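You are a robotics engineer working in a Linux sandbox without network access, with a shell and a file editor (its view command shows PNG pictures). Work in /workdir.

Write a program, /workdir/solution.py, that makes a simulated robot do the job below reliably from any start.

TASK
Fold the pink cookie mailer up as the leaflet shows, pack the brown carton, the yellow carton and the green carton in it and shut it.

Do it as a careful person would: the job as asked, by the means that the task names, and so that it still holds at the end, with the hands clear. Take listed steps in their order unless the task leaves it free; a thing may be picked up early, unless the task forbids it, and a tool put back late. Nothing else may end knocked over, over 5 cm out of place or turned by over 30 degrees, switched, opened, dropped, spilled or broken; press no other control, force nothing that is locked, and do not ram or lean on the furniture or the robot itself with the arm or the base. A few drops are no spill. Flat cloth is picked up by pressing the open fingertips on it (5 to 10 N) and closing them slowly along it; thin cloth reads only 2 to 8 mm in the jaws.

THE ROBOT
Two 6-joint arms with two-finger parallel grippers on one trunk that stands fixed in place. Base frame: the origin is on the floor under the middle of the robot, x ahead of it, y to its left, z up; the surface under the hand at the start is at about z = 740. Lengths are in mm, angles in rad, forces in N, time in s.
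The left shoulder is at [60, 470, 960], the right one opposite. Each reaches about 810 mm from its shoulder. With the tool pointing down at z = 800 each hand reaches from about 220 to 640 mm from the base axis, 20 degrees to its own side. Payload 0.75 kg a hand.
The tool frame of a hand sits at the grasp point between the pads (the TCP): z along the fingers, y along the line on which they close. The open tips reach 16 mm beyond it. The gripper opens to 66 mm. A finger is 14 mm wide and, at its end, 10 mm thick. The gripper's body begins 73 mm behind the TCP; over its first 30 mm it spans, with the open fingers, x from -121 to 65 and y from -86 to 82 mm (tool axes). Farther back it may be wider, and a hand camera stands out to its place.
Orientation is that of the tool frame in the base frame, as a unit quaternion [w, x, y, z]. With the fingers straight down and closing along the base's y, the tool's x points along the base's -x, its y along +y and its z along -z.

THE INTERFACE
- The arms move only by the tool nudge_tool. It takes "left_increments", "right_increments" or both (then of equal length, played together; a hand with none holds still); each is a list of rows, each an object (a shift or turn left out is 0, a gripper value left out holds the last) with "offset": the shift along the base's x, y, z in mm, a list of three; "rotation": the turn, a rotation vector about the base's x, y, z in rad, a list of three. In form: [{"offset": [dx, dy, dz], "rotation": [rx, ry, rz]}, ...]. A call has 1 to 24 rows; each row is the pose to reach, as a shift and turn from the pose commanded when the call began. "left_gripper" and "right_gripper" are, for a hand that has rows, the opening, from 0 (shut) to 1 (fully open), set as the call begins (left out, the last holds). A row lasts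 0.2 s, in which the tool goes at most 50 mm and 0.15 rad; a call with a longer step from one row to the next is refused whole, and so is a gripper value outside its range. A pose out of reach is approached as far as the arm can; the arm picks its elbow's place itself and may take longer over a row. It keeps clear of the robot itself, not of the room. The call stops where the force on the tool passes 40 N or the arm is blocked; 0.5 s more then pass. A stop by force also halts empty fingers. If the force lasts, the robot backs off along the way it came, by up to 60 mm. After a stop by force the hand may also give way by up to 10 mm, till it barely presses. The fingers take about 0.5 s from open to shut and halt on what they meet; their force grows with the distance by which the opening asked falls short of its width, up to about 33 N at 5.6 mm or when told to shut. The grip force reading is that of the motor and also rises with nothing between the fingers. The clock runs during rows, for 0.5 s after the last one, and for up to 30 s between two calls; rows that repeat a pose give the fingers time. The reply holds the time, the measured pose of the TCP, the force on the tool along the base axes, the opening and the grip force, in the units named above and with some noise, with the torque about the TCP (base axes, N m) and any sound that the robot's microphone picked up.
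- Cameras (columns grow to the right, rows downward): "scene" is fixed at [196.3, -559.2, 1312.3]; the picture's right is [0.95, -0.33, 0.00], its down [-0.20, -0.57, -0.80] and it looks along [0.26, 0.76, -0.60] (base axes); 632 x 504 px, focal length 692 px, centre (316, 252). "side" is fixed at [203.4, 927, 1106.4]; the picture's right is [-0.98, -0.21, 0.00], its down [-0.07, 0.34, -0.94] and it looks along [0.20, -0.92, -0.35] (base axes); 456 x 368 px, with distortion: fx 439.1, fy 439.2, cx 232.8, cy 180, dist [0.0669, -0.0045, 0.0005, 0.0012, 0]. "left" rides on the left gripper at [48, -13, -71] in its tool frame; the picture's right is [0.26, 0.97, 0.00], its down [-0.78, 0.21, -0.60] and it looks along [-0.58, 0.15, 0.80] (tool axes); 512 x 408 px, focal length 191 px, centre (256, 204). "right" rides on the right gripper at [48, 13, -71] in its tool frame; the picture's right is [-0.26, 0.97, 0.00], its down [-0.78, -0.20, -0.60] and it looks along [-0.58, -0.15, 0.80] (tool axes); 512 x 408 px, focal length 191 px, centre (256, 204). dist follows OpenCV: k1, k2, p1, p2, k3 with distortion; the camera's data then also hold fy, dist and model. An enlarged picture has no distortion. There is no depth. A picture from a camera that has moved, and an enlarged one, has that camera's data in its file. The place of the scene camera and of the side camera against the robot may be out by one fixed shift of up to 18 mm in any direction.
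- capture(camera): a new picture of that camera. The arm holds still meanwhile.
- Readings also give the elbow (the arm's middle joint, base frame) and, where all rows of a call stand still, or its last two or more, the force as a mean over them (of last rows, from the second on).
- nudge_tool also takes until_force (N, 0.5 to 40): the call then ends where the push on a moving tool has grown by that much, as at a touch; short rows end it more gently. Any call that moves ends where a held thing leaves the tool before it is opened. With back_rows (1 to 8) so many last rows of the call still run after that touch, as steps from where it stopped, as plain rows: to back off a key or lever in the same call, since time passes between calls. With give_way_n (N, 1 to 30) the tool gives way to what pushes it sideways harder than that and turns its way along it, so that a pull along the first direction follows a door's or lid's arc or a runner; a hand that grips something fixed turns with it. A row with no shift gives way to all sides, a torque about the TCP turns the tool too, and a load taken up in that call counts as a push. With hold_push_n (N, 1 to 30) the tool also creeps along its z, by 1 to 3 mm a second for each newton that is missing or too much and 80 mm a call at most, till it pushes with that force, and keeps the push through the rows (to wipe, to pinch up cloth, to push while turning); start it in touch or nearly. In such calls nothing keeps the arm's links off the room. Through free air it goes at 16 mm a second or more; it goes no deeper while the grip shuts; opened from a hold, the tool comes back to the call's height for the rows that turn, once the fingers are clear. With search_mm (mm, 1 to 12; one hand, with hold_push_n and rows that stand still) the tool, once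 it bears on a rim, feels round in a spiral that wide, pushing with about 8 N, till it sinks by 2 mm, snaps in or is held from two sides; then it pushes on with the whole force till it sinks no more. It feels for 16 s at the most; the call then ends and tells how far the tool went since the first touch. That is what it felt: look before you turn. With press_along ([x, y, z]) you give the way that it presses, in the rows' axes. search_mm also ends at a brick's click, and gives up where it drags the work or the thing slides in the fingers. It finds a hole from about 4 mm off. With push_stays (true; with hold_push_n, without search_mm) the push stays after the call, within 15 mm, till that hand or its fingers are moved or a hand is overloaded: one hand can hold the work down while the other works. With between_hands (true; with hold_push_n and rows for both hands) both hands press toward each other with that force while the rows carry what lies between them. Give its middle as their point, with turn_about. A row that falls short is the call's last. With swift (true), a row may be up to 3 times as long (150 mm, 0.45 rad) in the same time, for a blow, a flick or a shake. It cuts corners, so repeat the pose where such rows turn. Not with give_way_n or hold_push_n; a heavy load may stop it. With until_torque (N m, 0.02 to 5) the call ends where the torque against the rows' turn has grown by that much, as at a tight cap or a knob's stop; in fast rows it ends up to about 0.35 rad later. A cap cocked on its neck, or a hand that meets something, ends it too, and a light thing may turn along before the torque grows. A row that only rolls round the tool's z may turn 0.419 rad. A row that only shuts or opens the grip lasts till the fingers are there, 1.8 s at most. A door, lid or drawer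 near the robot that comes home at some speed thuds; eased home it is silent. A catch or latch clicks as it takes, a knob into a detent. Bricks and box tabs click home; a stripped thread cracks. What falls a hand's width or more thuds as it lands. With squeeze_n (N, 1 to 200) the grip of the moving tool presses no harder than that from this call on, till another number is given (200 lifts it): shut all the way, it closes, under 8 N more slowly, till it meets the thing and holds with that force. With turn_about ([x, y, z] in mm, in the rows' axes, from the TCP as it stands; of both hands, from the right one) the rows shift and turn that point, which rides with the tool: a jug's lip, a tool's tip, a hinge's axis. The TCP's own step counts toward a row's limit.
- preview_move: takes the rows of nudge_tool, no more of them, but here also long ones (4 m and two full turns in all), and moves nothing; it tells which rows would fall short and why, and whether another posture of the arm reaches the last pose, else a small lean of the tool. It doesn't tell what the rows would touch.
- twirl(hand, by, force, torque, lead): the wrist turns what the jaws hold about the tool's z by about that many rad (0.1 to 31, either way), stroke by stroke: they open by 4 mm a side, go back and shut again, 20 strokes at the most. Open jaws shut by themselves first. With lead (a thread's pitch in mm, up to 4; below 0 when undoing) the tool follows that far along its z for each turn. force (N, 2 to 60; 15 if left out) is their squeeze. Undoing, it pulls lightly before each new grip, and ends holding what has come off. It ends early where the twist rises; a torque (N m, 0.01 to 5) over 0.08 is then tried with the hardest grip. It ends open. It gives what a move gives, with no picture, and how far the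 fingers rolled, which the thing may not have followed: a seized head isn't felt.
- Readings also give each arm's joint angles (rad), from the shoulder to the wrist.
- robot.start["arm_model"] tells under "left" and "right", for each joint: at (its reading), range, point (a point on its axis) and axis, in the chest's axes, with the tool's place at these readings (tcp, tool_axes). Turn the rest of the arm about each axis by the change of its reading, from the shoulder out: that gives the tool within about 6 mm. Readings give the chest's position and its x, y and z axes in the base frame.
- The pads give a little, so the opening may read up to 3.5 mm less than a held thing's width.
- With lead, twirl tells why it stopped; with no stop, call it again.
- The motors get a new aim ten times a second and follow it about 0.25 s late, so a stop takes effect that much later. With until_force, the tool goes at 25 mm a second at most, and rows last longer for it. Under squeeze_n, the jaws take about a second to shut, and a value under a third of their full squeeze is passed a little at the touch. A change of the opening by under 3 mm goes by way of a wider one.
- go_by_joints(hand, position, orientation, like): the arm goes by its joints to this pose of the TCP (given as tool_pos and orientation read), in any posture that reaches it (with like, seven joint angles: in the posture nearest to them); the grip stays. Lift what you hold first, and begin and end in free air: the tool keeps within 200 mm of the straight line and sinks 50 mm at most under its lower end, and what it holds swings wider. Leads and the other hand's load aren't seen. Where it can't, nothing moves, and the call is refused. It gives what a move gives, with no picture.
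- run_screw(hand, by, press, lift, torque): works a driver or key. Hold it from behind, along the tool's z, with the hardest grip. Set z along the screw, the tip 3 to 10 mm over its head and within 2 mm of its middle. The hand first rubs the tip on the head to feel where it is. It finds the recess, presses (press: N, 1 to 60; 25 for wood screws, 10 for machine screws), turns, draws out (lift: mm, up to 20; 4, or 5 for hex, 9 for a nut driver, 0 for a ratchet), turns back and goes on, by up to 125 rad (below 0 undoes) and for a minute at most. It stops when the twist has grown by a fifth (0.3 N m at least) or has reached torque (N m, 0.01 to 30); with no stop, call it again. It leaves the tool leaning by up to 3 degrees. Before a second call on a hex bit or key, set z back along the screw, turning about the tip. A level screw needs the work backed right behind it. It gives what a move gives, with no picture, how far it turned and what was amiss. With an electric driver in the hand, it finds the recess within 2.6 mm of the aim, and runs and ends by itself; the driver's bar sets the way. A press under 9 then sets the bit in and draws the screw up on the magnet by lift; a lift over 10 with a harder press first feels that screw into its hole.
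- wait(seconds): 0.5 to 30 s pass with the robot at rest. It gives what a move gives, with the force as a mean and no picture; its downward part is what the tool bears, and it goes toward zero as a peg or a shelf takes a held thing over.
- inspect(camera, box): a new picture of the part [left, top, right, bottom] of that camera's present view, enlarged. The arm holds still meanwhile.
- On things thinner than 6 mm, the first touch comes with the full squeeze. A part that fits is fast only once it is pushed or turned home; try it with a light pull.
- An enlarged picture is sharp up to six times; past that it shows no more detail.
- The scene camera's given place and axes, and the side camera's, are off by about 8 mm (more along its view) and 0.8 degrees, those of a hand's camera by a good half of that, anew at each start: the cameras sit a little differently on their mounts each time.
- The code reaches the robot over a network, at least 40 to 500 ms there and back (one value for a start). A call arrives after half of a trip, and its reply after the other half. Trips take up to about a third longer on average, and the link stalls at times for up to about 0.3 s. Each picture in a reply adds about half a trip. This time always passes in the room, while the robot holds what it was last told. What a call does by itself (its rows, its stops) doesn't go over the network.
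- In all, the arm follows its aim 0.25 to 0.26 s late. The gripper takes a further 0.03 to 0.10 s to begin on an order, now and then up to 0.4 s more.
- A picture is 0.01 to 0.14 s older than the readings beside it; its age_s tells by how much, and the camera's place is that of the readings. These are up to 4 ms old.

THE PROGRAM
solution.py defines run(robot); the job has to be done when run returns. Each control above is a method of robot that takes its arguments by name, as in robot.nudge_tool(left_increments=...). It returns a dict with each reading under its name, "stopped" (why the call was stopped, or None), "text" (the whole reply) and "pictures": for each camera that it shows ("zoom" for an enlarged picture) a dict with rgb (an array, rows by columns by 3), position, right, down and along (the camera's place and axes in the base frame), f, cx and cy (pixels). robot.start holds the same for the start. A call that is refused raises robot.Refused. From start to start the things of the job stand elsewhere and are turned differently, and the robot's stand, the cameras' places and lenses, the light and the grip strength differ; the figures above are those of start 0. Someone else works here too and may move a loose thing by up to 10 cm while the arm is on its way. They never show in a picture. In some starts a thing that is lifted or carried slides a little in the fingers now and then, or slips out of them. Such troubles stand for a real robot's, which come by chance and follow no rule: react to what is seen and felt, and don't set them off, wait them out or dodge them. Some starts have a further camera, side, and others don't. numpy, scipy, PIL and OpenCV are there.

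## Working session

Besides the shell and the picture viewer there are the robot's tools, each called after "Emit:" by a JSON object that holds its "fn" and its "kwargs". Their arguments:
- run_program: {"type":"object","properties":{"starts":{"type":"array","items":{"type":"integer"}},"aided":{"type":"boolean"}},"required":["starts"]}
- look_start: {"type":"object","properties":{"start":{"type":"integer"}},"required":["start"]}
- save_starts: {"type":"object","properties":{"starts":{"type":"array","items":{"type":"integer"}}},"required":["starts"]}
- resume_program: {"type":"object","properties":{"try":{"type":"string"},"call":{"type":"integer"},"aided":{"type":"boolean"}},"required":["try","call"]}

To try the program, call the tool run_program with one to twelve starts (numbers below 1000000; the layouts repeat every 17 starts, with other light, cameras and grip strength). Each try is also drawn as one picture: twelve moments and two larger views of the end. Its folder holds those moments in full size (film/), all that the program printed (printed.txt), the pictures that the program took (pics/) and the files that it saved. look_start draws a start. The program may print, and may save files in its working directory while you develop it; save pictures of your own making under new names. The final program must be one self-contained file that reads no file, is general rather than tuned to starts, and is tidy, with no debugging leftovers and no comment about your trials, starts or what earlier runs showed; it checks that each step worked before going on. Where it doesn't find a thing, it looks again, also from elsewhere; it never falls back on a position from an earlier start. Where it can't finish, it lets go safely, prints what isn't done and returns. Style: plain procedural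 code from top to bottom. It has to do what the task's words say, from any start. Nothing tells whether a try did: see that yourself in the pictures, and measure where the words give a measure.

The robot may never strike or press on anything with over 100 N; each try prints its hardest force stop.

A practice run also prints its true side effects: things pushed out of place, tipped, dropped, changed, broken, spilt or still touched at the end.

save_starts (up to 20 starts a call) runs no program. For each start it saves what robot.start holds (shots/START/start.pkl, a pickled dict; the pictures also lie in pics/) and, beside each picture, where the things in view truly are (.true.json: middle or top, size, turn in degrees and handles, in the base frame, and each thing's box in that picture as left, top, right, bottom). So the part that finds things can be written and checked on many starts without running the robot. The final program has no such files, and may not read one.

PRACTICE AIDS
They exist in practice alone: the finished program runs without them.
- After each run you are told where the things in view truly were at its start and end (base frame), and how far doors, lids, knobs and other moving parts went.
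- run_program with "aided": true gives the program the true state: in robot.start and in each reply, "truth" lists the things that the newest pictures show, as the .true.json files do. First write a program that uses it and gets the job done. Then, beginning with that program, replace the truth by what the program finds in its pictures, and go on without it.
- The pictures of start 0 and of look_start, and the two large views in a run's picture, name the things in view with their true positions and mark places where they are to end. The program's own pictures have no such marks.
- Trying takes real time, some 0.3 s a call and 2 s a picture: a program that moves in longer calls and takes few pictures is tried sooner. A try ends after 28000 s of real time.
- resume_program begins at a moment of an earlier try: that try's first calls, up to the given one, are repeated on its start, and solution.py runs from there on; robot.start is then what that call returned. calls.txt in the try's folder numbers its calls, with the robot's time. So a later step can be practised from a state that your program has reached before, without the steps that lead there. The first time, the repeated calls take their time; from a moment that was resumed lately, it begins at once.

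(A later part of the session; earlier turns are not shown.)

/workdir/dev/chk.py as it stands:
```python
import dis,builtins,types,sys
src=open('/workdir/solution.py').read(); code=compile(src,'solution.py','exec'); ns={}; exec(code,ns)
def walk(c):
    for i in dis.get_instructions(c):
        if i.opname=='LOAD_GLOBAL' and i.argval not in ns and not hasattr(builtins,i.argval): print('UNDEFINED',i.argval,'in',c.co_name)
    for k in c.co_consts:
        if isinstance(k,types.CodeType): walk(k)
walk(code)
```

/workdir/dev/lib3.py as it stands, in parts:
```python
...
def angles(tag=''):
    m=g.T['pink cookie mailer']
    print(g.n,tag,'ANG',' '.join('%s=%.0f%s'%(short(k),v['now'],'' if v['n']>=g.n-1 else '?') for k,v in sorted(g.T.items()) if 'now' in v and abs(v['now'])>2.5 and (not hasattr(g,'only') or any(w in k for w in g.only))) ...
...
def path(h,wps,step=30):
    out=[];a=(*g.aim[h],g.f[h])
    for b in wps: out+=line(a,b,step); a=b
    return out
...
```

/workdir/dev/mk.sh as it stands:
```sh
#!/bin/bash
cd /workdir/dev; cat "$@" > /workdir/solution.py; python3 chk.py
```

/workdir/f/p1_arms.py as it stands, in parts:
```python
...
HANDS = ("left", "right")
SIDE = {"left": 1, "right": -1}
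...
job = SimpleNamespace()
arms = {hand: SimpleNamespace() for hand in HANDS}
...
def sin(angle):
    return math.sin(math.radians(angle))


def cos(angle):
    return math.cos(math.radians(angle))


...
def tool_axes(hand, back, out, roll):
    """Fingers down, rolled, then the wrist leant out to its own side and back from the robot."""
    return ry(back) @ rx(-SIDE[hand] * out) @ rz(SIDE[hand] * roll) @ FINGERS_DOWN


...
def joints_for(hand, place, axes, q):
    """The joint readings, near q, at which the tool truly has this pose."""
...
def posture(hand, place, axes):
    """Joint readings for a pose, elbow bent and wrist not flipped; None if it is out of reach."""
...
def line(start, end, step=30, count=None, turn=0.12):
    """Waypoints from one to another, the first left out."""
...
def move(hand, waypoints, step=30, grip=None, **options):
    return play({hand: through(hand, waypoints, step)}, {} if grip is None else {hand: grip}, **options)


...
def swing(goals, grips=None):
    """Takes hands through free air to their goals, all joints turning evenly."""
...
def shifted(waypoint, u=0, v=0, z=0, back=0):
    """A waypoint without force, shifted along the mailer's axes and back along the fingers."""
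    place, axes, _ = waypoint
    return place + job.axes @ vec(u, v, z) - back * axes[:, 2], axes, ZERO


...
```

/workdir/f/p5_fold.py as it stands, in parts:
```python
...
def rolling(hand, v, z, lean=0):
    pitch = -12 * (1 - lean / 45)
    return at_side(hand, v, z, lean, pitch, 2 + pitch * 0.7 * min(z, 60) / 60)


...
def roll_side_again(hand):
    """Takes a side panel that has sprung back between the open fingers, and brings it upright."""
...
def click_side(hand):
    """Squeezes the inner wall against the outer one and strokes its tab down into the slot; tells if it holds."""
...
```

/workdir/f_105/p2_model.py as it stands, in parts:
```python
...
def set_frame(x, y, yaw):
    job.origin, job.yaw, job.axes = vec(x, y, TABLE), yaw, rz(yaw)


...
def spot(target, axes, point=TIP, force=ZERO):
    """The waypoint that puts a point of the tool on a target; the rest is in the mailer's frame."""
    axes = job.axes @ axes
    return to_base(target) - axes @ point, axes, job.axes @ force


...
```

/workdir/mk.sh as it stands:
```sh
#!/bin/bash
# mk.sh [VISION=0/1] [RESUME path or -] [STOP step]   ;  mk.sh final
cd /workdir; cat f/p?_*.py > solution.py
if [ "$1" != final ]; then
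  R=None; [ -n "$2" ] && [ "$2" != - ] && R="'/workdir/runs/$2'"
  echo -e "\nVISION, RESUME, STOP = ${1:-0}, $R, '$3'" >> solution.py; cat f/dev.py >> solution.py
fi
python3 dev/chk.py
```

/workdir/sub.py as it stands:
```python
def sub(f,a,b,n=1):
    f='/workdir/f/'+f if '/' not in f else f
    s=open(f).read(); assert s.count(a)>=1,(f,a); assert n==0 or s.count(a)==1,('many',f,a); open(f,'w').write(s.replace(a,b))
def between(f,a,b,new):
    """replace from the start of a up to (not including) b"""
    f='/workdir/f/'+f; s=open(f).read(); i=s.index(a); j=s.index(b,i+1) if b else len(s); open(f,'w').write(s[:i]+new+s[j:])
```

```bash
cd /workdir && cat f/p2_model.py f/p4_look.py f/p4_mcartons.py
```

```text
# ---------------------------------------------------------------- the mailer and the cartons

CARD = 2.7
CARTON = vec(72, 40, 28)
COLOURS = ("brown", "yellow", "green")


def build_panels():
    """name -> (parent, point on the crease, the crease's axis, outline), in the flat blank."""
    def mirrored(points):
        return points + [(u, -v) for u, v in points[::-1]]

    panels = {
        "floor": (None, None, None, mirrored([(-51.4, 93.2), (51.4, 93.2)])),
        "front": ("floor", (-51.4, 0), (0, 1),
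                  mirrored([(-51.4, 90), (-108.8, 90), (-108.8, 10.5), (-101, 7.5), (-98, 0)])),
        "back": ("floor", (51.4, 0), (0, -1), mirrored([(51.4, 90), (109.4, 90)])),
        "lid": ("back", (109.4, 0), (0, -1), mirrored([(109.4, 82.6), (201.3, 82.6), (201.4, 84), (208.8, 84)])),
        "tuck": ("lid", (208.8, 0), (0, -1), mirrored(
            [(208.8, 78.4), (237, 78.4), (244.8, 77.2), (253.8, 71.2), (257.7, 65.2), (259.6, 56.8)])),
    }
    ear = [(54.3, 90), (54.3, 133.3), (58.2, 137.2), (90.9, 137.2), (105.3, 111.7), (106.8, 90)]
    wing = [(111.6, 82.6), (113.7, 93.7), (119.7, 104.2), (130.2, 114.7), (141.6, 123.7), (153.3, 131.2),
            (183.9, 131.2), (201.3, 84), (201.3, 82.6)]
    outer = [(-51.4, 93.2), (-52.5, 99.7), (-52.5, 151.6), (52.5, 151.6), (52.5, 99.7), (51.4, 93.2)]
    top = [(-48.3, 151.6), (-48, 158.3), (48, 158.3), (48.3, 151.6)]
    inner = [(-48, 158.3), (-45, 213.3), (-9, 213.3), (-7.5, 216.3), (7.5, 216.3), (9, 213.3), (45, 213.3),
             (48, 158.3)]
    for side, s in SIDE.items():
        for name, parent, crease, outline in (
                ("front ear", "front", 90, [(-u, v) for u, v in ear]), ("back ear", "back", 90, ear),
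                ("wing", "lid", 82.2, wing), ("outer", "floor", 93.2, outer),
                ("top", side + " outer", 151.4, top), ("inner", side + " top", 158.3, inner)):
            panels[f"{side} {name}"] = (parent, (0, s * crease), (s, 0), [(u, s * v) for u, v in outline])
    return panels


PANELS = build_panels()


def panel_frames(angles):
    """name -> (turn, shift) that takes a panel from the flat blank to its folded place."""
    frames = {"floor": (np.eye(3), ZERO)}
    for name, (parent, point, axis, _) in PANELS.items():
        if parent:
            turn, shift = frames[parent]
            pivot = vec(*point, CARD / 2)
            fold = rotation(vec(*axis, 0) * math.radians(angles[name]))
            frames[name] = (turn @ fold, shift + turn @ (pivot - fold @ pivot))
    return frames


def panel_edges(step):
    """Points along the panels' outlines: panel, place, outward normal, and "crease", "slit" or "rim"."""
    outlines = {name: np.array(panel[3], np.float32) for name, panel in PANELS.items()}

    def on_card(point):
        return any(cv2.pointPolygonTest(o, tuple(map(float, point)), False) >= 0 for o in outlines.values())

    found = []
    for name, outline in outlines.items():
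        for a, b in zip(outline, np.roll(outline, -1, 0)):
            length = norm(b - a)
            if length < 5:
                continue
            normal = vec(b[1] - a[1], a[0] - b[0]) / length
            if cv2.pointPolygonTest(outline, tuple(map(float, (a + b) / 2 + 0.3 * normal)), False) > 0:
                normal = -normal
            count = max(1, int(length / step))
            for point in a + np.outer((np.arange(count) + 0.5) / count, b - a):
                kind = "crease" if on_card(point + normal) else "slit" if on_card(point + 5 * normal) else "rim"
                found.append((name, vec(*point, CARD), vec(*normal, 0), kind))
    return found


RIM = np.array([point for _, point, _, kind in panel_edges(5) if kind == "rim"])
RIM_NORMALS = np.array([normal for _, _, normal, kind in panel_edges(5) if kind == "rim"])


def set_frame(x, y, yaw):
    job.origin, job.yaw, job.axes = vec(x, y, TABLE), yaw, rz(yaw)


def frame():
    return vec(*job.origin[:2], job.yaw)


def to_base(points):
    return np.asarray(points, float) @ job.axes.T + job.origin


def to_mailer(points):
    return (points - job.origin) @ job.axes


def spot(target, axes, point=TIP, force=ZERO):
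    """The waypoint that puts a point of the tool on a target; the rest is in the mailer's frame."""
    axes = job.axes @ axes
    return to_base(target) - axes @ point, axes, job.axes @ force


def where(hand, point=TIP):
    """Where a point of the tool is, in the mailer's frame."""
    place, axes = measured(hand)
    return to_mailer(place + axes @ point)


# ---------------------------------------------------------------- the hand's bulk

def hand_blocks(hand, opening):
    """The hand as blocks (low corner, high corner) in tool axes; the fingers come first."""
    blocks = []
    for z0, z1, x0, x1, thick in ((0, 14, -9, 8, 9.7), (-15, 0, -15, 11, 13), (-32, -15, -22, 15, 19),
                                  (-57, -32, -30, 27, 27), (-73, -57, -22, 20, 27)):
        blocks.append(((x0, opening / 2, z0), (x1, opening / 2 + thick, z1)))
        blocks.append(((x0, -opening / 2 - thick, z0), (x1, -opening / 2, z1)))
    y = -13 * SIDE[hand]
    return np.array(blocks + [
        ((-24, -82, -97), (20, 82, -73)), ((-42, -82, -101), (32, 82, -95)), ((20, y - 13, -93), (65, y + 13, -68)),
        ((-121, -23, -138), (-68, 23, -93)), ((-70, -20, -136), (-40, 20, -112)),
        ((-44, -24, -132), (16, 24, -86)), ((-32, -32, -235), (32, 32, -130))], float)


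def block_edges(low, high, step=9):
    """Points along the edges of a block."""
    ticks = [np.linspace(a, b, max(2, math.ceil((b - a) / step) + 1)) for a, b in zip(low, high)]
    points = np.stack(np.meshgrid(*ticks), -1).reshape(-1, 3)
    return points[((points == low) | (points == high)).sum(1) >= 2]


def gap_to_blocks(points, blocks):
    """Distance from each point to each block; below 0 inside."""
    over = np.maximum(blocks[:, 0] - points[:, None], points[:, None] - blocks[:, 1])
    return np.linalg.norm(np.maximum(over, 0), axis=2) + np.minimum(over.max(2), 0)


STAND = np.array([[(-200, -560, 775), (187, 560, 848)]], float)


CARTON_EDGES = block_edges(-CARTON / 2, CARTON / 2)


def hand_points(hand, opening):
    return np.vstack([block_edges(*block, 20) for block in hand_blocks(hand, opening)])


def room(hand, waypoint, opening, obstacles):
    """The least gap between a hand at a waypoint and the robot's stand or any of the given points."""
    place, axes, _ = waypoint
    to_stand = gap_to_blocks(hand_points(hand, opening) @ axes.T + place, STAND).min()
    return min(to_stand, gap_to_blocks((obstacles - place) @ axes, hand_blocks(hand, opening)).min())


def mailer_points():
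    """Points along the outlines of all panels, in the base frame."""
    points = []
    for name, (turn, shift) in panel_frames(job.angles).items():
        outline = np.c_[PANELS[name][3], np.full(len(PANELS[name][3]), CARD / 2)]
        for a, b in zip(outline, np.roll(outline, -1, 0)):
            points.append(np.linspace(a, b, math.ceil(norm(b - a) / 10), endpoint=False) @ turn.T + shift)
    return to_base(np.vstack(points))


def carton_points(pose):
    """Points along the edges of a carton that lies at (x, y, yaw) on the table."""
    return CARTON_EDGES @ rz(pose[2]).T + vec(*pose[:2], TABLE + CARTON[2] / 2)


# ---------------------------------------------------------------- fitting the mailer to pictures
#
# A shape is the mailer's x, y and yaw, followed by the angles of its folds.

NAMES = list(PANELS)
OUTLINES = [np.array(panel[3]) for panel in PANELS.values()]
CORNERS = np.array([(*corner, CARD / 2) for outline in OUTLINES for corner in outline])
CORNER_PANELS = np.array([i for i, outline in enumerate(OUTLINES) for _ in outline])
FOLD_RANGES = np.array([(-45 if "ear" in name else -3, 93 if name.split()[-1] in ("back", "outer") else 125)
                        for name in NAMES])
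ROLLS = ((0, 0), (15, 8), (33, 68), (55, 25), (50, 95), (70, 110), (92, 87), (97, 45))
EDGES = panel_edges(6)
EDGE_PANELS = np.array([NAMES.index(edge[0]) for edge in EDGES])
EDGE_POINTS, EDGE_NORMALS, EDGE_KINDS = (np.array([edge[i] for edge in EDGES]) for i in (1, 2, 3))


def hangs_on(name, other):
    return name is not None and (name == other or hangs_on(PANELS[name][0], other))


HANGS_ON = np.array([[hangs_on(name, other) for other in NAMES] for name in NAMES])


def draw_blank():
    """A map of the flat blank, 1 mm to the cell with the origin at (300, 300): each cell's panel, or -1."""
    cells = np.full((600, 600), -1, np.int16)
    for i, outline in enumerate(OUTLINES):
        cv2.fillPoly(cells, [np.round(outline + 300).astype(np.int32)], i)
    return cells


BLANK = draw_blank()


def shape_now():
    return np.r_[frame(), [job.angles[name] for name in NAMES[1:]]]


def unfold(shape):
    """The turns and shifts that take the panels from the flat blank to their places in the base frame."""
    turns, shifts = map(np.array, zip(*panel_frames(dict(zip(NAMES[1:], shape[3:]))).values()))
    return rz(shape[2]) @ turns, shifts @ rz(shape[2]).T + vec(*shape[:2], TABLE)


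def prepare(view):
    """Adds to a view what the fit needs: where it shows card, and the tones whose steps are edges."""
    pink, hidden = pinkness(view["rgb"]), robot_mask(view)
    plain, card = np.median(pink[pink < 0.045]), np.median(np.r_[pink[pink > 0.06], 0.1])
    pink = (pink - plain) / (card - plain)
    hidden *= cv2.blur(pink, (3, 3)) < 0.45
    grey = np.log(cv2.GaussianBlur(view["rgb"].astype(np.float32).mean(2), (0, 0), 0.7) + 10)
    view["card"] = (np.clip(5 * pink - 2.2, -1, 1) * (1 - hidden)).astype(np.float32)
    view["coarse"] = cv2.resize(view["card"], None, fx=0.5, fy=0.5, interpolation=cv2.INTER_AREA)
    view["tones"] = np.dstack([np.minimum(pink, 0.9), grey, hidden]).astype(np.float32)
    view["scale"] = norm(view["position"] - to_base((0, 0, 30))) / view["f"]


def cover(view, turns, shifts):
    """The area of card less the area of anything else that a picture shows within the mailer's outline."""
    mask = np.zeros(view["coarse"].shape, np.uint8)
    pixels = project(view, np.einsum("nij,nj->ni", turns[CORNER_PANELS], CORNERS) + shifts[CORNER_PANELS])
    pixels = np.clip(4 * pixels - 4, -1e5, 1e5).astype(np.int32)
    for panel in range(len(NAMES)):
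        cv2.fillPoly(mask, [pixels[CORNER_PANELS == panel]], 1, shift=3)
    return cv2.mean(view["coarse"], mask)[0] * cv2.countNonZero(mask) * 4 * view["scale"] ** 2


def edges_in_sight(view, turns, shifts, wanted):
    """The wanted edge points that a camera has in sight: their panels, places, pixels and normals."""
    eyes = np.einsum("pi,pij->pj", view["position"] - shifts, turns)
    panels, flat, outward = EDGE_PANELS[wanted], EDGE_POINTS[wanted], EDGE_NORMALS[wanted]
    inside = eyes[panels, 2] > CARD / 2
    flat[:, 2] = CARD * inside
    points = np.einsum("nij,nj->ni", turns[panels], flat) + shifts[panels]
    local = (points - shifts[:, None]) @ turns
    rays = eyes[:, None] - local
    share = (CARD / 2 - local[..., 2]) / (rays[..., 2] + 1e-9)
    cells = np.clip(local[..., :2] + share[..., None] * rays[..., :2] + 300.5, 0, 599).astype(int)
    covered = (BLANK[cells[..., 1], cells[..., 0]] == np.arange(len(NAMES))[:, None]) & (share > 0.002)
    steep = np.abs(eyes[:, 2]) > 0.1 * np.linalg.norm(view["position"] - job.origin)
    kinds = EDGE_KINDS[wanted]
    ok = ~covered.any(0) & steep[panels] & (kinds != "slit") & ((kinds == "rim") | ~inside)
    outward = np.einsum("nij,nj->ni", turns[panels], outward)[ok]
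    panels, points = panels[ok], points[ok]
    pixels, normals = edge_normals(view, points, np.cross(outward, turns[panels, :, 2]), outward)
    ok = in_view(view, pixels)
    return panels[ok], points[ok], pixels[ok], normals[ok]


def edge_matches(view, pixels, normals, span):
    """The best edge within span mm along each normal: its offset in pixels, and its strength from -1 to 1."""
    steps = np.arange(-round(span / view["scale"]) - 2, round(span / view["scale"]) + 3)
    pink, grey, hidden = sample(view["tones"], pixels[:, None] + normals[:, None] * steps[:, None]).transpose(2, 0, 1)
    strength = np.clip(pink[:, :-2] - pink[:, 2:], 0, None) / 0.3
    strength += np.minimum(np.abs(grey[:, :-2] - grey[:, 2:]) / 0.12, 1)
    strength *= np.clip(3 * pink[:, :-2] - 0.5, 0, 1) * (1 - 0.3 * np.abs(steps[1:-1]) / steps[-2])
    rows, best = np.arange(len(pixels)), strength[:, 1:-1].argmax(1) + 1
    before, peak, after = (strength[rows, best + k] for k in (-1, 0, 1))
    offset = steps[1:-1][best] + np.clip((after - before) / (2 * (2 * peak - before - after) + 1e-6), -0.5, 0.5)
    return offset, np.clip(2 * peak - 1, -1, 1) * (hidden.max(1) < 0.5)


def fit_of(views, shape, panel=0):
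    """How well a shape suits the pictures, by its outline and by the edges that hang on one panel."""
    turns, shifts = unfold(shape)
    total = 0
    for view in views:
        _, _, pixels, normals = edges_in_sight(view, turns, shifts, HANGS_ON[EDGE_PANELS, panel])
        total += cover(view, turns, shifts)
        if len(pixels):
            total += 24 * edge_matches(view, pixels, normals, 2.5)[1].sum()
    return total


def search_pose(views, shape):
    """The shape moved to where most of its panels fall on card in the pictures."""
    rows, columns = np.nonzero(BLANK[::17, ::17] >= 0)
    panels, flat = BLANK[::17, ::17][rows, columns], np.c_[columns * 17 - 300, rows * 17 - 300, 0 * rows]
    turns, shifts = unfold(np.r_[0, 0, 0, shape[3:]])
    points = np.einsum("nij,nj->ni", turns[panels], flat) + shifts[panels]
    pose = shape[:3]
    for step, count, turn, turn_count in ((20, 6, 10, 4), (6, 3, 3, 3), (2.5, 2, 1.2, 2)):
        ticks = step * np.arange(-count, count + 1)
        places = pose[:2] + np.array(list(itertools.product(ticks, ticks)))
        found = []
        for yaw in pose[2] + turn * np.arange(-turn_count, turn_count + 1):
            moved = points @ rz(yaw).T + np.c_[places, np.zeros(len(places))][:, None]
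            scores = -0.02 * np.linalg.norm(places - shape[:2], axis=1)
            for view in views:
                pixels = project(view, moved)
                scores = scores + ((sample(view["card"], pixels) - 0.4) * in_view(view, pixels)).sum(1)
            found.append((scores.max(), *places[scores.argmax()], yaw))
        pose = np.array(max(found)[1:])
    return np.r_[pose, shape[3:]]


def scan_fold(views, shape, panel, expected, whole_side=False):
    """The shape with one fold at the angle that suits best; leaving the expected angle has to be earned."""
    folds = slice(panel + 2, panel + (5 if whole_side else 3))
    if whole_side:
        angles = [(outer, *roll) for outer in (0, 15, 30, 41, 48, 55, 70, 90) for roll in ROLLS]
    else:
        angles = np.arange(*FOLD_RANGES[panel], 6)
    trials = [np.r_[shape[:folds.start], a, shape[folds.stop:]] for a in (shape[folds], expected[folds], *angles)]
    stake = 100 if NAMES[panel] in job.changed else 550
    return max(trials, key=lambda trial: fit_of(views, trial, panel)
               - stake * min(1, np.abs(trial - expected)[folds].max() / 15))


def support(views, shape):
    """For each panel: how many points of its edges and of those that hang on it do show, and how many don't."""
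    turns, shifts = unfold(shape)
    shown, missing = np.zeros((2, len(NAMES)))
    for view in views:
        panels, _, pixels, normals = edges_in_sight(view, turns, shifts, EDGE_PANELS >= 0)
        if len(panels):
            strength = edge_matches(view, pixels, normals, 3)[1]
            shown += (strength > 0) @ HANGS_ON[panels].astype(int)
            missing += (strength < 0) @ HANGS_ON[panels].astype(int)
    return shown, missing


def refine(views, shape, spans=(9, 6, 4, 2.5, 2.5)):
    """Draws a shape onto the edges near it; each camera may look a little aside."""
    start, count = shape, len(shape)
    spread = np.r_[20, 20, 10, np.full(count - 3, 5)]
    spread = np.r_[spread, np.repeat([0.4 if view["name"] in HANDS else 2.5 for view in views], 2)]
    x = np.r_[shape, np.zeros(2 * len(views))]
    for span in spans:
        turns, shifts = unfold(x[:count])
        axes = np.array([UP] + [turn @ vec(*PANELS[name][2], 0) for name, turn in zip(NAMES[1:], turns[1:])])
        pivots = np.array([shifts[0]] + [turn @ vec(*PANELS[name][1], CARD / 2) + shift
                                         for name, turn, shift in zip(NAMES[1:], turns[1:], shifts[1:])])
        slopes, misses = [], []
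        for i, view in enumerate(views):
            panels, points, pixels, normals = edges_in_sight(view, turns, shifts, EDGE_PANELS >= 0)
            if len(panels):
                aside = slice(count + 2 * i, count + 2 * i + 2)
                offset, strength = edge_matches(view, pixels + x[aside] / view["scale"], normals, span)
                gain = np.einsum("knj,nj->nk", project(view, points + np.eye(3)[:, None]) - pixels, normals)
                swings = np.radians(np.cross(axes, points[:, None] - pivots)) * HANGS_ON[panels, :, None]
                slope = np.zeros((len(panels), len(x)))
                slope[:, :count] = np.c_[gain[:, :2], np.einsum("npk,nk->np", swings, gain)] * view["scale"]
                slope[:, aside] = normals
                slopes.append(slope[strength > 0])
                misses.append(offset[strength > 0] * view["scale"])
        if not slopes:
            break
        slope, miss, step = np.vstack(slopes), np.concatenate(misses), np.zeros(len(x))
        for _ in range(4):
            weight = 0.3 / (1 + ((miss - slope @ step) / (span / 3)) ** 2) ** 2
            step = np.linalg.solve(slope.T * weight @ slope + np.diag(spread ** -2.0), slope.T * weight @ miss
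                                   + (np.r_[start, np.zeros(2 * len(views))] - x) / spread ** 2)
        x = x + step
        x[3:count] = np.clip(x[3:count], *FOLD_RANGES[1:].T)
    return x[:count]


def best_place(views, shape):
    """The shape refined where it is, or at another place if it suits badly there."""
    trials = [refine(views, shape)]
    shown, missing = support(views, trials[0])
    if shown[0] < 4 * missing[0] + 20:
        trials.append(refine(views, search_pose(views, shape)))
    return max(trials, key=lambda trial: fit_of(views, trial))


def fit_mailer(views):
    """The shape that the pictures show, starting from the one expected."""
    expected = shape_now()
    shape = best_place(views, expected)
    for turn in range(3):
        before = shape.copy()
        shown, missing = support(views, shape)
        for panel, name in list(enumerate(NAMES))[1:]:
            if "ear" in name and shape[NAMES.index(name.split()[0] + " outer") + 2] > 30:
                shape[panel + 2] = expected[panel + 2]
            elif missing[panel] > 0.3 * shown[panel] + 2 or name in job.changed and turn == 0:
                if name.endswith("outer"):
                    shape = scan_fold(views, shape, panel, expected, whole_side=True)
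                shape = scan_fold(views, shape, panel, expected)
                shown, missing = support(views, shape)
        if np.abs(shape - before).max() < 4:
            break
        shape = best_place(views, shape)
    return refine(views, shape, (4, 2.5, 2.5))


# ---------------------------------------------------------------- looking at the mailer

def viewpoint(hand, busy=False):
    """A pose from which a hand's camera has a free view of the mailer; busy: the other hand is at work."""
    s, other = SIDE[hand], OTHER[hand]
    place, axes, _ = arms[other].aim
    obstacles = hand_points(other, arms[other].opening) @ axes.T + place + (0 if busy else 1000 * UP)
    for turn, lean, distance in ((35, 30, 300), (20, 35, 310), (0, 38, 320), (-20, 38, 320), (0, 45, 370)):
        axes = rz(s * turn) @ tool_axes(hand, 0, lean, -90)
        ray = rz(s * turn) @ vec(0, -s * sin(lean + 13), -cos(lean + 13))
        pose = (to_base((10, 0, 50)) - distance * ray - axes @ arms[hand].mount[0], axes, ZERO)
        q = posture(hand, *pose[:2])
        if q is not None and q[4] > 0.35 and room(hand, pose, OPEN, obstacles) > 45:
            return pose
    return parked(hand)


def expect(angles):
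    job.angles.update(angles)
    job.changed.update(angles)


def views_of_mailer(cameras):
    points = mailer_points()
    points = np.vstack([points + 25 * way for way in np.vstack([np.eye(3), -np.eye(3)])])
    views = [picture(name, points) for name in cameras]
    return [view for view in views if view]


def track(views):
    """Takes the mailer's shape from the pictures; tells whether they show it well, and about where expected."""
    for view in views:
        prepare(view)
    shape = fit_mailer(views)
    shown, missing = support(views, shape)
    if shown[0] < 1.5 * missing[0] + 40:
        return False
    near = distance_from(shape[:3]) < 45
    set_frame(*shape[:3])
    job.angles.update(zip(NAMES[1:], shape[3:]))
    if near:
        job.changed = set()
    return near


def look(hands=HANDS):
    """Finds how the mailer stands; where it isn't found, the next pictures take in the whole table."""
    cameras = [name for name in job.trusted if name in hands or name not in HANDS]
    for turn in range(4):
        swing({hand: viewpoint(hand, len(hands) == 1) for hand in hands}, {hand: OPEN for hand in hands})
        if track([picture(name) for name in cameras] if turn % 2 else views_of_mailer(cameras)):
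            return
    need(False, "the mailer isn't to be seen as expected")


def confirm(hand):
    """A quick look that the mailer hasn't been moved while the hand was on its way."""
    views = views_of_mailer([hand, "scene"])
    for view in views:
        prepare(view)
    shape = best_place(views, shape_now())
    shown, missing = support(views, shape)
    need(distance_from(shape[:3]) < 14 or shown[0] < 3 * missing[0] + 40, "the mailer has been moved")


# ---------------------------------------------------------------- looking at the cartons

CARTON_TINTS = {"brown": (14, 8, 0.27), "yellow": (40, 6, 0.6), "green": (113, 28, 0.36)}    # hue, leeway, saturation
CARTON_VIEWPOINTS = (("right", -330), ("right", -205), ("right", -80))
SPARE_VIEWPOINTS = (("right", -430), ("right", 20), ("left", 130), ("left", 260), ("left", 390))


def carton_maps(view, colour):
    """How much each pixel looks like a carton's colour, like its label, like the robot, and like the carton."""
    rgb = cv2.GaussianBlur(view["rgb"].astype(np.float32), (0, 0), 0.6)
    brightest = rgb.max(2)
    grey = (brightest > 70) & (rgb.min(2) > 0.72 * brightest) & (pinkness(rgb) < 0.02)
    rgb /= np.median(rgb[grey], 0) if grey.any() else 130
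    hue, saturation, value = cv2.split(cv2.cvtColor(rgb, cv2.COLOR_RGB2HSV))
    tint, leeway, depth = CARTON_TINTS[colour]
    own = np.clip(2.5 - 1.5 * np.abs(wrap(hue - tint)) / leeway, 0, 1) * np.clip(1.5 * saturation / depth - 0.5, 0, 1)
    own *= (value * saturation > 0.055) & ((value < 0.85) | (colour != "brown"))
    label = np.clip(8 * (value - 1.16), 0, 1) * (saturation < 0.3) * (pinkness(rgb * 130) < 0.03)
    kernel = cv2.getStructuringElement(cv2.MORPH_ELLIPSE, (round(view["f"] / 80) * 2 + 1,) * 2)
    solid = cv2.morphologyEx(np.maximum(own, label).astype(np.float32), cv2.MORPH_CLOSE, kernel)
    robot = ((value < 0.42) & (value * saturation < 0.055)).astype(np.uint8)
    robot = cv2.morphologyEx(robot, cv2.MORPH_OPEN, np.ones((7, 7)))
    return np.dstack([own, label, robot, solid]).astype(np.float32)


def cuboid_edges(size):
    """Points along a cuboid's edges, and the normals of the two faces that meet at each."""
    found = []
    for along, (a, b) in enumerate(((1, 2), (0, 2), (0, 1))):
        for first, second in itertools.product(np.outer((1, -1), np.eye(3)[a]), np.outer((1, -1), np.eye(3)[b])):
            count = round(size[along] / 11)
            for k in (np.arange(count) + 0.5) / count * 2 - 1:
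                found.append(((first + second + k * np.eye(3)[along]) * size / 2, first, second))
    return map(np.array, zip(*found))


def outline_match(view, maps, size, poses, margin):
    """For each pose (x, y, yaw), the share of a carton's outline that shows in a picture."""
    points, first, second = cuboid_edges(size)
    turns = Rotation.from_euler("z", poses[:, 2:], degrees=True).as_matrix()
    middles = np.c_[poses[:, :2], np.full(len(poses), TABLE + size[2] / 2)]
    rays = (view["position"] - middles)[:, None] @ turns - points
    outline = ((rays * first).sum(2) > 0) != ((rays * second).sum(2) > 0)
    inside, outside = (project(view, (points + step * (first + second)) @ turns.swapaxes(1, 2) + middles[:, None])
                       for step in (-margin, margin))
    inner, outer = sample(maps, inside), sample(maps, outside)
    contrast = inner[..., 3] - outer[..., 0] - 0.5 * outer[..., 1]
    seen = outline & in_view(view, outside)
    tinted = np.minimum(1, 3 * (inner[..., 0] * seen).sum(1) / outline.sum(1))
    return tinted * (contrast * seen * (1 - 0.7 * outer[..., 2])).sum(1) / outline.sum(1)


def fit_carton(views, maps, size, place):
    """The pose near a place at which a carton suits the pictures best, and how well the best picture shows it."""
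    pose = vec(*place, 0)
    for margin, step, count, turn, turns in ((4, 6, 5, 15, 6), (2.5, 2, 3, 4, 3), (1.3, 0.7, 3, 1, 3)):
        shifts, yaws = step * np.arange(-count, count + 1), turn * np.arange(-turns, turns + 1)
        poses = pose + np.array(list(itertools.product(shifts, shifts, yaws)))
        pose = poses[sum(outline_match(v, m, size, poses, margin) for v, m in zip(views, maps)).argmax()]
    top = np.array(list(itertools.product(np.linspace(-30, 30, 9), (-12, -6, 0, 6, 12), [size[2]])))
    top = top @ rz(pose[2]).T + vec(*pose[:2], TABLE)
    labelled = [min(1, 5 * sample(m, project(v, top))[:, 1].mean()) for v, m in zip(views, maps)]
    return max(outline_match(v, m, size, pose[None], 2.5)[0] * (0.65 + 0.35 * label * (size[2] < size[1]))
               for v, m, label in zip(views, maps, labelled)), pose


def search_carton(views, colour):
    """The pose of a carton, flat or on its side, wherever it shows in the pictures; None if it doesn't."""
    maps, grid = [carton_maps(view, colour) for view in views], table_grid(5) + 24 * UP
    evidence = np.zeros(grid.shape[:2], np.float32)
    for view, found in zip(views, maps):
        pixels = project(view, grid)
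        evidence = np.maximum(evidence, cv2.blur(sample(found, pixels)[..., 0] * in_view(view, pixels), (7, 7)))
    evidence *= (np.abs(grid[..., 0] - 440) < 260) & (np.abs(grid[..., 1]) < 470)
    evidence = cv2.GaussianBlur(evidence, (0, 0), 2)
    best = (0.36, None)
    for _ in range(6):
        _, peak, _, (column, row) = cv2.minMaxLoc(evidence)
        if peak < 0.12 or best[0] > 0.72:
            break
        cv2.circle(evidence, (column, row), 9, 0, -1)
        for size in (CARTON, CARTON[[0, 2, 1]]):
            best = max(best, fit_carton(views, maps, size, grid[row, column, :2]), key=lambda found: found[0])
    return best[1]


def view_from_above(hand, y):
    axes = tool_axes(hand, 0, 0, -90)
    swing({hand: (vec(400, y, TABLE + 260), axes, ZERO), OTHER[hand]: parked(OTHER[hand])}, {hand: OPEN})
    return picture(hand)


def lies_in_mailer(pose):
    u, v, _ = to_mailer(vec(*pose[:2], TABLE))
    return abs(u) < 22 and abs(v) < 68 and abs(wrap(pose[2] - job.yaw, 180)) < 30


def find_cartons():
    views = [view_from_above(*viewpoint) for viewpoint in CARTON_VIEWPOINTS]
    poses = {colour: search_carton(views, colour) for colour in COLOURS}
    for viewpoint in SPARE_VIEWPOINTS:
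        unseen = [colour for colour, pose in poses.items() if pose is None]
        if unseen:
            views = [view_from_above(*viewpoint)] + [picture(name) for name in job.trusted if name not in HANDS]
            poses.update({colour: search_carton(views, colour) for colour in unseen})
    for colour, pose in poses.items():
        need(pose is not None, f"the {colour} carton isn't to be seen")
    job.cartons = poses
    job.packed = [colour for colour in COLOURS if lies_in_mailer(poses[colour])]


def look_at_carton(colour):
    """The pose of a carton as the right hand sees it from just above."""
    known = job.cartons[colour]
    view = picture("right", vec(*known[:2], TABLE + 14) + 75 * np.vstack([np.eye(3), -np.eye(3)]))
    pose = view and search_carton([view], colour)
    need(pose is not None, f"the {colour} carton isn't where it was")
    pose[2] = known[2] + wrap(pose[2] - known[2], 180)
    need(norm(pose - known) < 15, f"the {colour} carton has moved")
    return pose
```

```bash
cd /workdir && ls runs | tail -12 && tail -22 runs/105_start8/printed.txt && cat /tmp/t1.py && grep -n "281\|393" runs/105_start8/calls.txt | head
```

```text
104_start4
104_start5
104_start8
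104_start9
105_start0
105_start12
105_start13
105_start15
105_start4
105_start5
105_start8
105_start9
vary 165
cal 48 110.2 [385.6  90.1  25. ] ['scene', 'side'] off [ 8.6 -2.9] -1.0
117 t254  [386  90  25] > slide_blank
137 t292  [320 135  24] > rfb
204 t423 front=36 back=73 lid=13 [394  22   6] > crease_front
222 t464 front=85 lfe=-18 rfe=-4 [414  27  15] > fold_ears left
252 t525 back=78 lfe=88 lbe=84 [377  19   0] > fold_ears right
281 t584 rfe=91 rbe=86 [378  20   0] > shut_side left
    52:54/81(b80 f89) 33:53/99 38:52/97 22:54/111 8:58/121 8:59/120 8:60/120 8:60/120 9:60/119 9:61/119 9:61/119 9:61/119 34:49/105 22:49/116 36:47/102 22:50/114 22:50/113 8:58/122 8:59/120 9:60/120 9:60/119 9:61/119 9:61/119 9:61/119 9:61/119 34:49/107 21:49/116 36:47/102 24:49/114 22:49/114 8:58/122 8:59/121 9:60/120 9:60/120 9:61/119 9:61/119 9:61/119 9:61/119 34:49/105 22:49/117 40:46/106
393 t681 lo=54 lt=40 li=63 [383  26   0] > shut_side left
END 393 t681 real 22:51+1320 pics 138 cpu 12 | front=86 back=81 lid=11 lfe=85 lbe=83 lo=54 lt=40 li=63 rfe=90 rbe=85 [383.1  26.3   0.3]
import sys; sys.path.insert(0,'/workdir/dev'); sys.argv=['x','8']
from mock2 import *
import mock2
ns=mock2.ns
ns['set_up'](mock2.r); job.carrying=False; job.angles={n:0. for n in PANELS if n!='floor'}; job.changed=set(); job.trusted=['left','right','scene']
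job.cartons={'brown':vec(380,-250,0),'yellow':vec(470,-250,0),'green':vec(560,-250,0)}
for hand in HANDS:
    set_frame(383,26,0)
    job.angles.update({'front':86,'back':78,'lid':5,'left front ear':85,'left back ear':85,'right front ear':85,'right back ear':85})
    if hand=='left': job.angles.update({'left outer':50,'left top':33,'left inner':70})
    else: job.angles.update({'back':86,'left outer':90,'left top':92,'left inner':87,'right outer':50,'right top':33,'right inner':70})
    ns['look'](); print(hand); ns['shut_side'](hand)
    print({h:arms[h].q.round(2).tolist() for h in HANDS})
for hand in HANDS:
  for lean,roll in ((50,-145),(31,-160),(12,-175)):
    a=tool_axes(hand, 0.2 * lean - 12, lean, roll); print(hand,lean,a[:,1].round(2).tolist(),(a@vec(0, SIDE[hand] * np.sign(a[1, 1]) * OPEN / 2, 0)))
281:281 584.1 s inspect
393:393 681.5 s inspect
```

```bash
cd /workdir && cat dev/mock2.py
```

```text
"""Runs the final-style program on an ideal kinematic robot: only for vetting paths."""
import sys,pickle,glob,json,numpy as np,os,math,cv2,traceback
from scipy.spatial.transform import Rotation as Rot
src=''.join(open(f).read() for f in sorted(glob.glob('/workdir/f/p?_*.py')))
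ns={}; exec(compile(src,'solution.py','exec'),ns); globals().update({k:v for k,v in ns.items() if not k.startswith('__')})
np.set_printoptions(precision=1,suppress=True,linewidth=200)
MAIN=__name__=='__main__'
start=int(sys.argv[1]) if MAIN else 12; STOP=sys.argv[2] if len(sys.argv)>2 and MAIN else ''; T={}
for f in glob.glob(f'/workdir/shots/{start}/pics/*.true.json'):
    for t in json.load(open(f))['things']: T[t['name']]=t
def caller():
    n=[f'{f.name}:{f.lineno}' for f in traceback.extract_stack() if f.filename=='solution.py' and f.name not in ('send','play','move','move_both','set_grip','swing','move_held','attempt','run')]
    return '<'.join(n[::-1][:2])
class R:
    Refused=KeyError
    def __init__(s): s.start=pickle.load(open(f'/workdir/shots/{start}/start.pkl','rb')); s.t=0; s.n=0; s.pics=0
    def reply(s):
        r=dict(s.start); r['text']=''; r['t']=s.t; s.n+=1; r['stopped']=None
        for h in HANDS:
            q=joints_for(h,*arms[h].aim[:2],arms[h].q); p,M=chain(h,q)[:2]; x,y,z,w=Rot.from_matrix(M).as_quat()
            r[h+'_tool_pos']=p; r[h+'_orientation']=[w,x,y,z]; r[h+'_joint angles']=np.insert(q,2,0); r[h+'_grip_width']=arms[h].opening or (40 if job.carrying else 8.5)
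        return r
    def nudge_tool(s,**k): s.t+=.9+.2*len(k.get('left_increments') or k['right_increments']); return s.reply()
    def inspect(s,**k): s.t+=.4; s.pics+=1; return s.reply()
    capture=go_by_joints=wait=inspect
NAMES=['tip']*2+['finger']*8+['rail','plate','cam','d405','mount','body','wrist']
_HP={}
def hp(h,w):
    k=(h,round(w))
    if k not in _HP:
        X=[block_edges(*b) for b in hand_blocks(h,w)]; _HP[k]=(np.vstack(X),np.concatenate([[n]*len(x) for n,x in zip(NAMES,X)]))
    return _HP[k]
_PP={}
for n_,p_ in PANELS.items():
    poly_=np.array(p_[3],np.float32); lo_,hi_=poly_.min(0),poly_.max(0)
    pts_=[(u,v) for u in np.arange(lo_[0]+3,hi_[0],8) for v in np.arange(lo_[1]+3,hi_[1],8) if cv2.pointPolygonTest(poly_,(float(u),float(v)),False)>0]
    pts_+=[tuple(x) for a,b in zip(poly_,np.roll(poly_,-1,0)) for x in np.linspace(a,b,max(2,int(norm(a-b)/5)))]
    _PP[n_]=np.c_[np.array(pts_),np.full(len(pts_),1.2)]
H=np.full(table_grid(5).shape[:2],999.); G0=table_grid(5)[0,0,:2]
def clearance(pose,w,only,free):
    out={}; F=panel_frames(job.angles); W={h:hp(h,w[h])[0]@pose[h][1].T+pose[h][0] for h in pose}
    for h in only:
        X,N=hp(h,w[h]); p,A=pose[h]; B=hand_blocks(h,w[h]); o=OTHER[h]; m=N!='tip'
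        if h=='right' and PH[0]:
            c=np.round((W[h][:,:2]-G0)/5).astype(int); np.minimum.at(H,(c[:,1],c[:,0]),W[h][:,2]-740)
        i=W[h][m][:,2].argmin()
        if N[m][i]!='finger' or W[h][m][i,2]<741: out[h[0]+':'+N[m][i]+'-table']=W[h][m][i,2]-742.5
        d=gap_to_blocks(W[h],STAND)[:,0]; out[h[0]+':'+N[d.argmin()]+'-stand']=d.min()
        d=(556+(W[h][:,2]-740)*.25-W[h][:,0])+(W[h][:,1]<-10)*99; out[h[0]+':'+N[d.argmin()]+'-leaflet']=d.min()
        for a,b in ((h,o),(o,h)):
            d=gap_to_blocks((W[a]-pose[b][0])@pose[b][1],hand_blocks(b,w[b])); i,j=np.unravel_index(d.argmin(),d.shape); nm={a:hp(a,w[a])[1][i],b:NAMES[j]}
            k='l:%s-r:%s'%(nm['left'],nm['right']); out[k]=min(out.get(k,99),d.min())
        for n,X in _PP.items():
            d=gap_to_blocks((to_base(X@F[n][0].T+F[n][1])-p)@A,B).min(0)-1.2
            for j in np.where(d<12)[0]:
                if j<10 and not free: continue
                if j<10 and abs(F[n][0][2,2])>.999 and F[n][1][2]<1: continue
                k=h[0]+':'+NAMES[j]+'-'+n.replace('left ','L').replace('right ','R').replace(' ',''); out[k]=min(out.get(k,99),d[j])
        for c,cp in job.cartons.items():
            d=gap_to_blocks((carton_points(cp)-p)@A,B).min(0); j=d.argmin()
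            if not job.carrying and 'take_carton' not in caller(): out[h[0]+':'+NAMES[j]+'-'+c]=d[j]
    return out
PH=[False]; _play=ns['play']
def play(paths,grips=None,free=False,again=True,**o):
    n=max(len(v) for v in paths.values()); worst={}; w={h:(grips or {}).get(h,arms[h].opening) for h in HANDS}
    if job.carrying: w['right']=40
    sw='swing' in [f.name for f in traceback.extract_stack()[-3:]]
    for i in sorted(set(np.linspace(0,n-1,min(n,12)).round().astype(int))):
        pose={h:(paths[h][min(i,len(paths[h])-1)][:2] if h in paths else arms[h].aim[:2]) for h in HANDS}
        for k,d in clearance(pose,w,paths,free).items():
            if d<(15 if '-r:' in k else 10 if sw or 'stand' in k or 'leaflet' in k else 6 if 'table' in k else 2) and d<worst.get(k,(99,))[0]: worst[k]=(d,i)
    if worst: print('  ','SW' if sw else 'fr' if free else '  ',caller(),' '.join('%s %.0f@%d/%d'%(k,d,i,n) for k,(d,i) in sorted(worst.items(),key=lambda x:x[1])[:4]))
    for h,v in paths.items():
        q=arms[h].q; rg=arms[h].limits
        for i,x in enumerate(v):
            q2=joints_for(h,x[0],x[1],q)
            if norm(true_pose(h,q2)[0]-x[0])>.5 or (q2<rg[:,0]+.05).any() or (q2>rg[:,1]-.09).any() or q2[2]<.2 or np.abs(q2-q).max()>.35 or q2[4]<.3: print('   REACH',caller(),h,i,n,np.round(q2,2).tolist()); break
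            q=q2
    return _play(paths,grips,free,again,**o)
ns['play']=play
def cal():
    m=T['pink cookie mailer']; set_frame(*m['centre'][:2],wrap(m['yaw']+90)); job.trusted=['left','right','scene','side']
    job.cartons={c:vec(*T[c+' carton']['centre'][:2],T[c+' carton']['yaw']+90) for c in COLOURS}
    for h in HANDS: ns['swing']({h:ns['viewpoint'](h),OTHER[h]:parked(OTHER[h])})
cal.__name__='calibrate'; ns['calibrate']=cal; ns['track']=lambda *a,**k:True; ns['confirm']=lambda h:None; ns['search_carton']=lambda v,c: job.cartons[c].copy()
_need=ns['need']; ns['need']=lambda ok,why:None if 'fingers' in why else _need(ok,why)
_attempt=ns['attempt']
def attempt(step,*b):
    print('%.0f %s %s'%(r.t,step.__name__,b),{c:p.round().tolist() for c,p in job.cartons.items()} if step.__name__ in ('slide_blank',) else '')
    if STOP and step.__name__==STOP: raise SystemExit
    _attempt(step,*b)
ns['attempt']=attempt
r=R()
if MAIN:
    try: ns['run'](r)
    except SystemExit: pass
    print('mock time %.0f s, calls %d, pics %d'%(r.t,r.n,r.pics)); np.save('/tmp/H.npy',H)
```

```bash
cd /workdir && cat > /tmp/t2.py <<'E'
import sys; sys.path.insert(0,'/workdir/dev'); sys.argv=['x','8']
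from mock2 import *
import mock2
ns=mock2.ns
ns['set_up'](mock2.r); set_frame(378,20,0)
for hand in HANDS:
  for back in (-12,-5,3):
    for lean in (12,22,30,36):
      row=[]
      for roll in (-180,-165,-150,-135):
        w0=rolling(hand,74,50); q=posture(hand,*w0[:2])
        w=spot((0,SIDE[hand]*105,48),tool_axes(hand,back,lean,roll))
        for x in line(w0,w,10): q=joints_for(hand,x[0],x[1],q)
        w2=shifted(w,back=70); q2=q
        for x in line(w,w2,10): q2=joints_for(hand,x[0],x[1],q2)
        row.append('%.2f/%.2f'%(q[5],q2[5]))
      print(hand,back,lean,row,q.round(2).tolist())
E
python3 /tmp/t2.py
```

```text
left -12 12 ['-2.32/-2.32', '-2.05/-2.06', '-1.79/-1.80', '-1.53/-1.53'] [0.83, 0.47, 1.86, -0.02, 0.51, -1.53]
left -12 22 ['-2.78/-2.70', '-2.52/-2.44', '-2.26/-2.18', '-2.00/-1.92'] [0.76, 0.44, 1.96, 0.41, 0.35, -2.0]
left -12 30 ['-3.43/-3.22', '-3.17/-2.96', '-2.91/-2.69', '-2.64/-2.43'] [0.71, 0.44, 2.03, 1.03, 0.31, -2.64]
left -12 36 ['-3.87/-3.64', '-3.61/-3.38', '-3.35/-3.12', '-3.08/-2.85'] [0.66, 0.46, 2.08, 1.44, 0.37, -3.08]
left -5 12 ['-2.47/-2.46', '-2.21/-2.19', '-1.94/-1.93', '-1.68/-1.67'] [0.79, 0.51, 1.78, 0.14, 0.65, -1.68]
left -5 22 ['-2.83/-2.77', '-2.57/-2.51', '-2.31/-2.25', '-2.05/-1.99'] [0.72, 0.48, 1.89, 0.49, 0.51, -2.05]
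left -5 30 ['-3.26/-3.13', '-2.99/-2.87', '-2.73/-2.61', '-2.47/-2.35'] [0.67, 0.47, 1.96, 0.89, 0.46, -2.47]
left -5 36 ['-3.59/-3.44', '-3.32/-3.18', '-3.06/-2.92', '-2.80/-2.65'] [0.63, 0.48, 2.01, 1.19, 0.49, -2.8]
left 3 12 ['-2.57/-2.55', '-2.30/-2.28', '-2.04/-2.02', '-1.78/-1.76'] [0.74, 0.56, 1.68, 0.26, 0.82, -1.78]
left 3 22 ['-2.85/-2.80', '-2.58/-2.54', '-2.32/-2.27', '-2.06/-2.01'] [0.68, 0.52, 1.79, 0.53, 0.69, -2.06]
left 3 30 ['-3.14/-3.07', '-2.88/-2.80', '-2.62/-2.54', '-2.36/-2.28'] [0.63, 0.52, 1.87, 0.82, 0.63, -2.36]
left 3 36 ['-3.39/-3.29', '-3.12/-3.03', '-2.86/-2.77', '-2.60/-2.51'] [0.59, 0.52, 1.92, 1.05, 0.63, -2.6]
right -12 12 ['-2.23/-2.24', '-1.97/-1.98', '-1.71/-1.71', '-1.45/-1.45'] [0.89, 0.55, 1.72, -0.05, 0.58, -1.45]
right -12 22 ['-2.60/-2.56', '-2.34/-2.30', '-2.08/-2.03', '-1.81/-1.77'] [0.83, 0.51, 1.84, 0.29, 0.38, -1.81]
right -12 30 ['-3.19/-3.04', '-2.92/-2.78', '-2.66/-2.51', '-2.40/-2.25'] [0.78, 0.5, 1.92, 0.85, 0.31, -2.4]
right -12 36 ['-3.69/-3.49', '-3.42/-3.23', '-3.16/-2.97', '-2.90/-2.71'] [0.74, 0.51, 1.97, 1.33, 0.33, -2.9]
right -5 12 ['-2.38/-2.37', '-2.12/-2.11', '-1.86/-1.85', '-1.59/-1.59'] [0.85, 0.58, 1.64, 0.11, 0.71, -1.59]
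right -5 22 ['-2.69/-2.65', '-2.43/-2.39', '-2.17/-2.13', '-1.91/-1.87'] [0.79, 0.54, 1.76, 0.41, 0.54, -1.91]
right -5 30 ['-3.09/-3.00', '-2.83/-2.74', '-2.56/-2.48', '-2.30/-2.21'] [0.74, 0.53, 1.85, 0.79, 0.46, -2.3]
right -5 36 ['-3.43/-3.32', '-3.17/-3.05', '-2.91/-2.79', '-2.65/-2.53'] [0.71, 0.53, 1.9, 1.12, 0.46, -2.65]
right 3 12 ['-2.48/-2.47', '-2.22/-2.20', '-1.96/-1.94', '-1.69/-1.68'] [0.8, 0.63, 1.54, 0.24, 0.87, -1.69]
right 3 22 ['-2.73/-2.70', '-2.47/-2.44', '-2.21/-2.17', '-1.94/-1.91'] [0.75, 0.59, 1.67, 0.49, 0.71, -1.94]
right 3 30 ['-3.01/-2.96', '-2.75/-2.69', '-2.49/-2.43', '-2.23/-2.17'] [0.7, 0.57, 1.76, 0.76, 0.63, -2.23]
right 3 36 ['-3.26/-3.19', '-3.00/-2.93', '-2.74/-2.66', '-2.48/-2.40'] [0.67, 0.57, 1.82, 1.0, 0.61, -2.48]
```

```bash
cd /workdir && python3 - <<'E'
from sub import *
between('p5_fold.py','def roll_side_again(hand):','def click_side(hand):','''def roll_side_again(hand):
    """Takes a side panel that has sprung back between the open fingers, and brings it upright."""
    def astride(angle, gap=0):
        lean, pad = np.interp(angle, (60, 90), (30, 10)), gap - 20.6
        v = 93.2 + 58 * cos(angle) - 12 * sin(lean) + pad * cos(lean)
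        z = 1.4 + 58 * sin(angle) - 12 * cos(lean) - pad * sin(lean)
        return spot((-6, SIDE[hand] * v, z), tool_axes(hand, lean / 5 - 12, lean, 0.8 * lean - 180))

    start = min(job.angles[hand + " outer"], 60)
    swing({hand: shifted(astride(start, 6), back=70)}, {hand: 44})
    move(hand, astride(start, 6), 12, free=True)
    move(hand, [astride(angle) for angle in np.linspace(start, 90, 6)], 6)
    move(hand, line(arms[hand].aim, rolling(hand, 73, 50), count=3), 50, grip=52)
    move(hand, [rolling(hand, 74, 40), rolling(hand, 74, 18)], 6)


''')
E
sed -n '/^def roll_side_again/,/^def click_side/p' f/p5_fold.py; python3 /tmp/t1.py 2>&1 | head -40
```

```text
def roll_side_again(hand):
    """Takes a side panel that has sprung back between the open fingers, and brings it upright."""
    def astride(angle, gap=0):
        lean, pad = np.interp(angle, (60, 90), (30, 10)), gap - 20.6
        v = 93.2 + 58 * cos(angle) - 12 * sin(lean) + pad * cos(lean)
        z = 1.4 + 58 * sin(angle) - 12 * cos(lean) - pad * sin(lean)
        return spot((-6, SIDE[hand] * v, z), tool_axes(hand, lean / 5 - 12, lean, 0.8 * lean - 180))

    start = min(job.angles[hand + " outer"], 60)
    swing({hand: shifted(astride(start, 6), back=70)}, {hand: 44})
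    move(hand, astride(start, 6), 12, free=True)
    move(hand, [astride(angle) for angle in np.linspace(start, 90, 6)], 6)
    move(hand, line(arms[hand].aim, rolling(hand, 73, 50), count=3), 50, grip=52)
    move(hand, [rolling(hand, 74, 40), rolling(hand, 74, 18)], 6)


def click_side(hand):
left
   fr roll_side_again:1702<shut_side:1757 l:tip-Linner -4@4/6 l:finger-Linner -3@5/6 l:finger-Ltop 0@5/6 l:finger-Louter 0@5/6
{'left': [0.77, 0.21, 1.88, -0.19, 0.91, -2.26], 'right': [0.25, 0.58, 1.92, 1.63, 1.27, -2.39]}
right
   fr pinch_front:1391<shut_side:1751 l:finger-Ltop 2@5/6
   fr roll_side_again:1702<shut_side:1757 r:tip-Rinner -4@4/6 r:finger-Rinner -4@5/6 r:finger-Rtop 0@5/6 r:finger-Router 0@5/6
      roll_side_again:1704<shut_side:1757 l:cam-r:rail 10@2/3
      roll_side_again:1705<shut_side:1757 l:cam-r:rail 11@0/6 l:cam-r:plate 11@3/6
      click_side:1714<shut_side:1760 l:cam-r:plate 15@0/3
{'left': [0.69, 0.14, 2.07, 0.58, 0.7, 1.85], 'right': [0.86, 0.3, 1.75, -0.19, 0.97, -2.18]}
left 50 [0.55, -0.53, 0.65] [-18.2  17.4 -21.4]
left 31 [0.29, -0.81, 0.52] [ -9.6  26.6 -17. ]
left 12 [0.05, -0.97, 0.22] [-1.7 32.2 -7.2]
right 50 [-0.55, -0.53, -0.65] [-18.2 -17.4 -21.4]
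right 31 [-0.29, -0.81, -0.52] [ -9.6 -26.6 -17. ]
right 12 [-0.05, -0.97, -0.22] [ -1.7 -32.2  -7.2]
```

```bash
cd /workdir && ./mk.sh 0 105_start8/state_281.pkl
```

```text
(no output)
```

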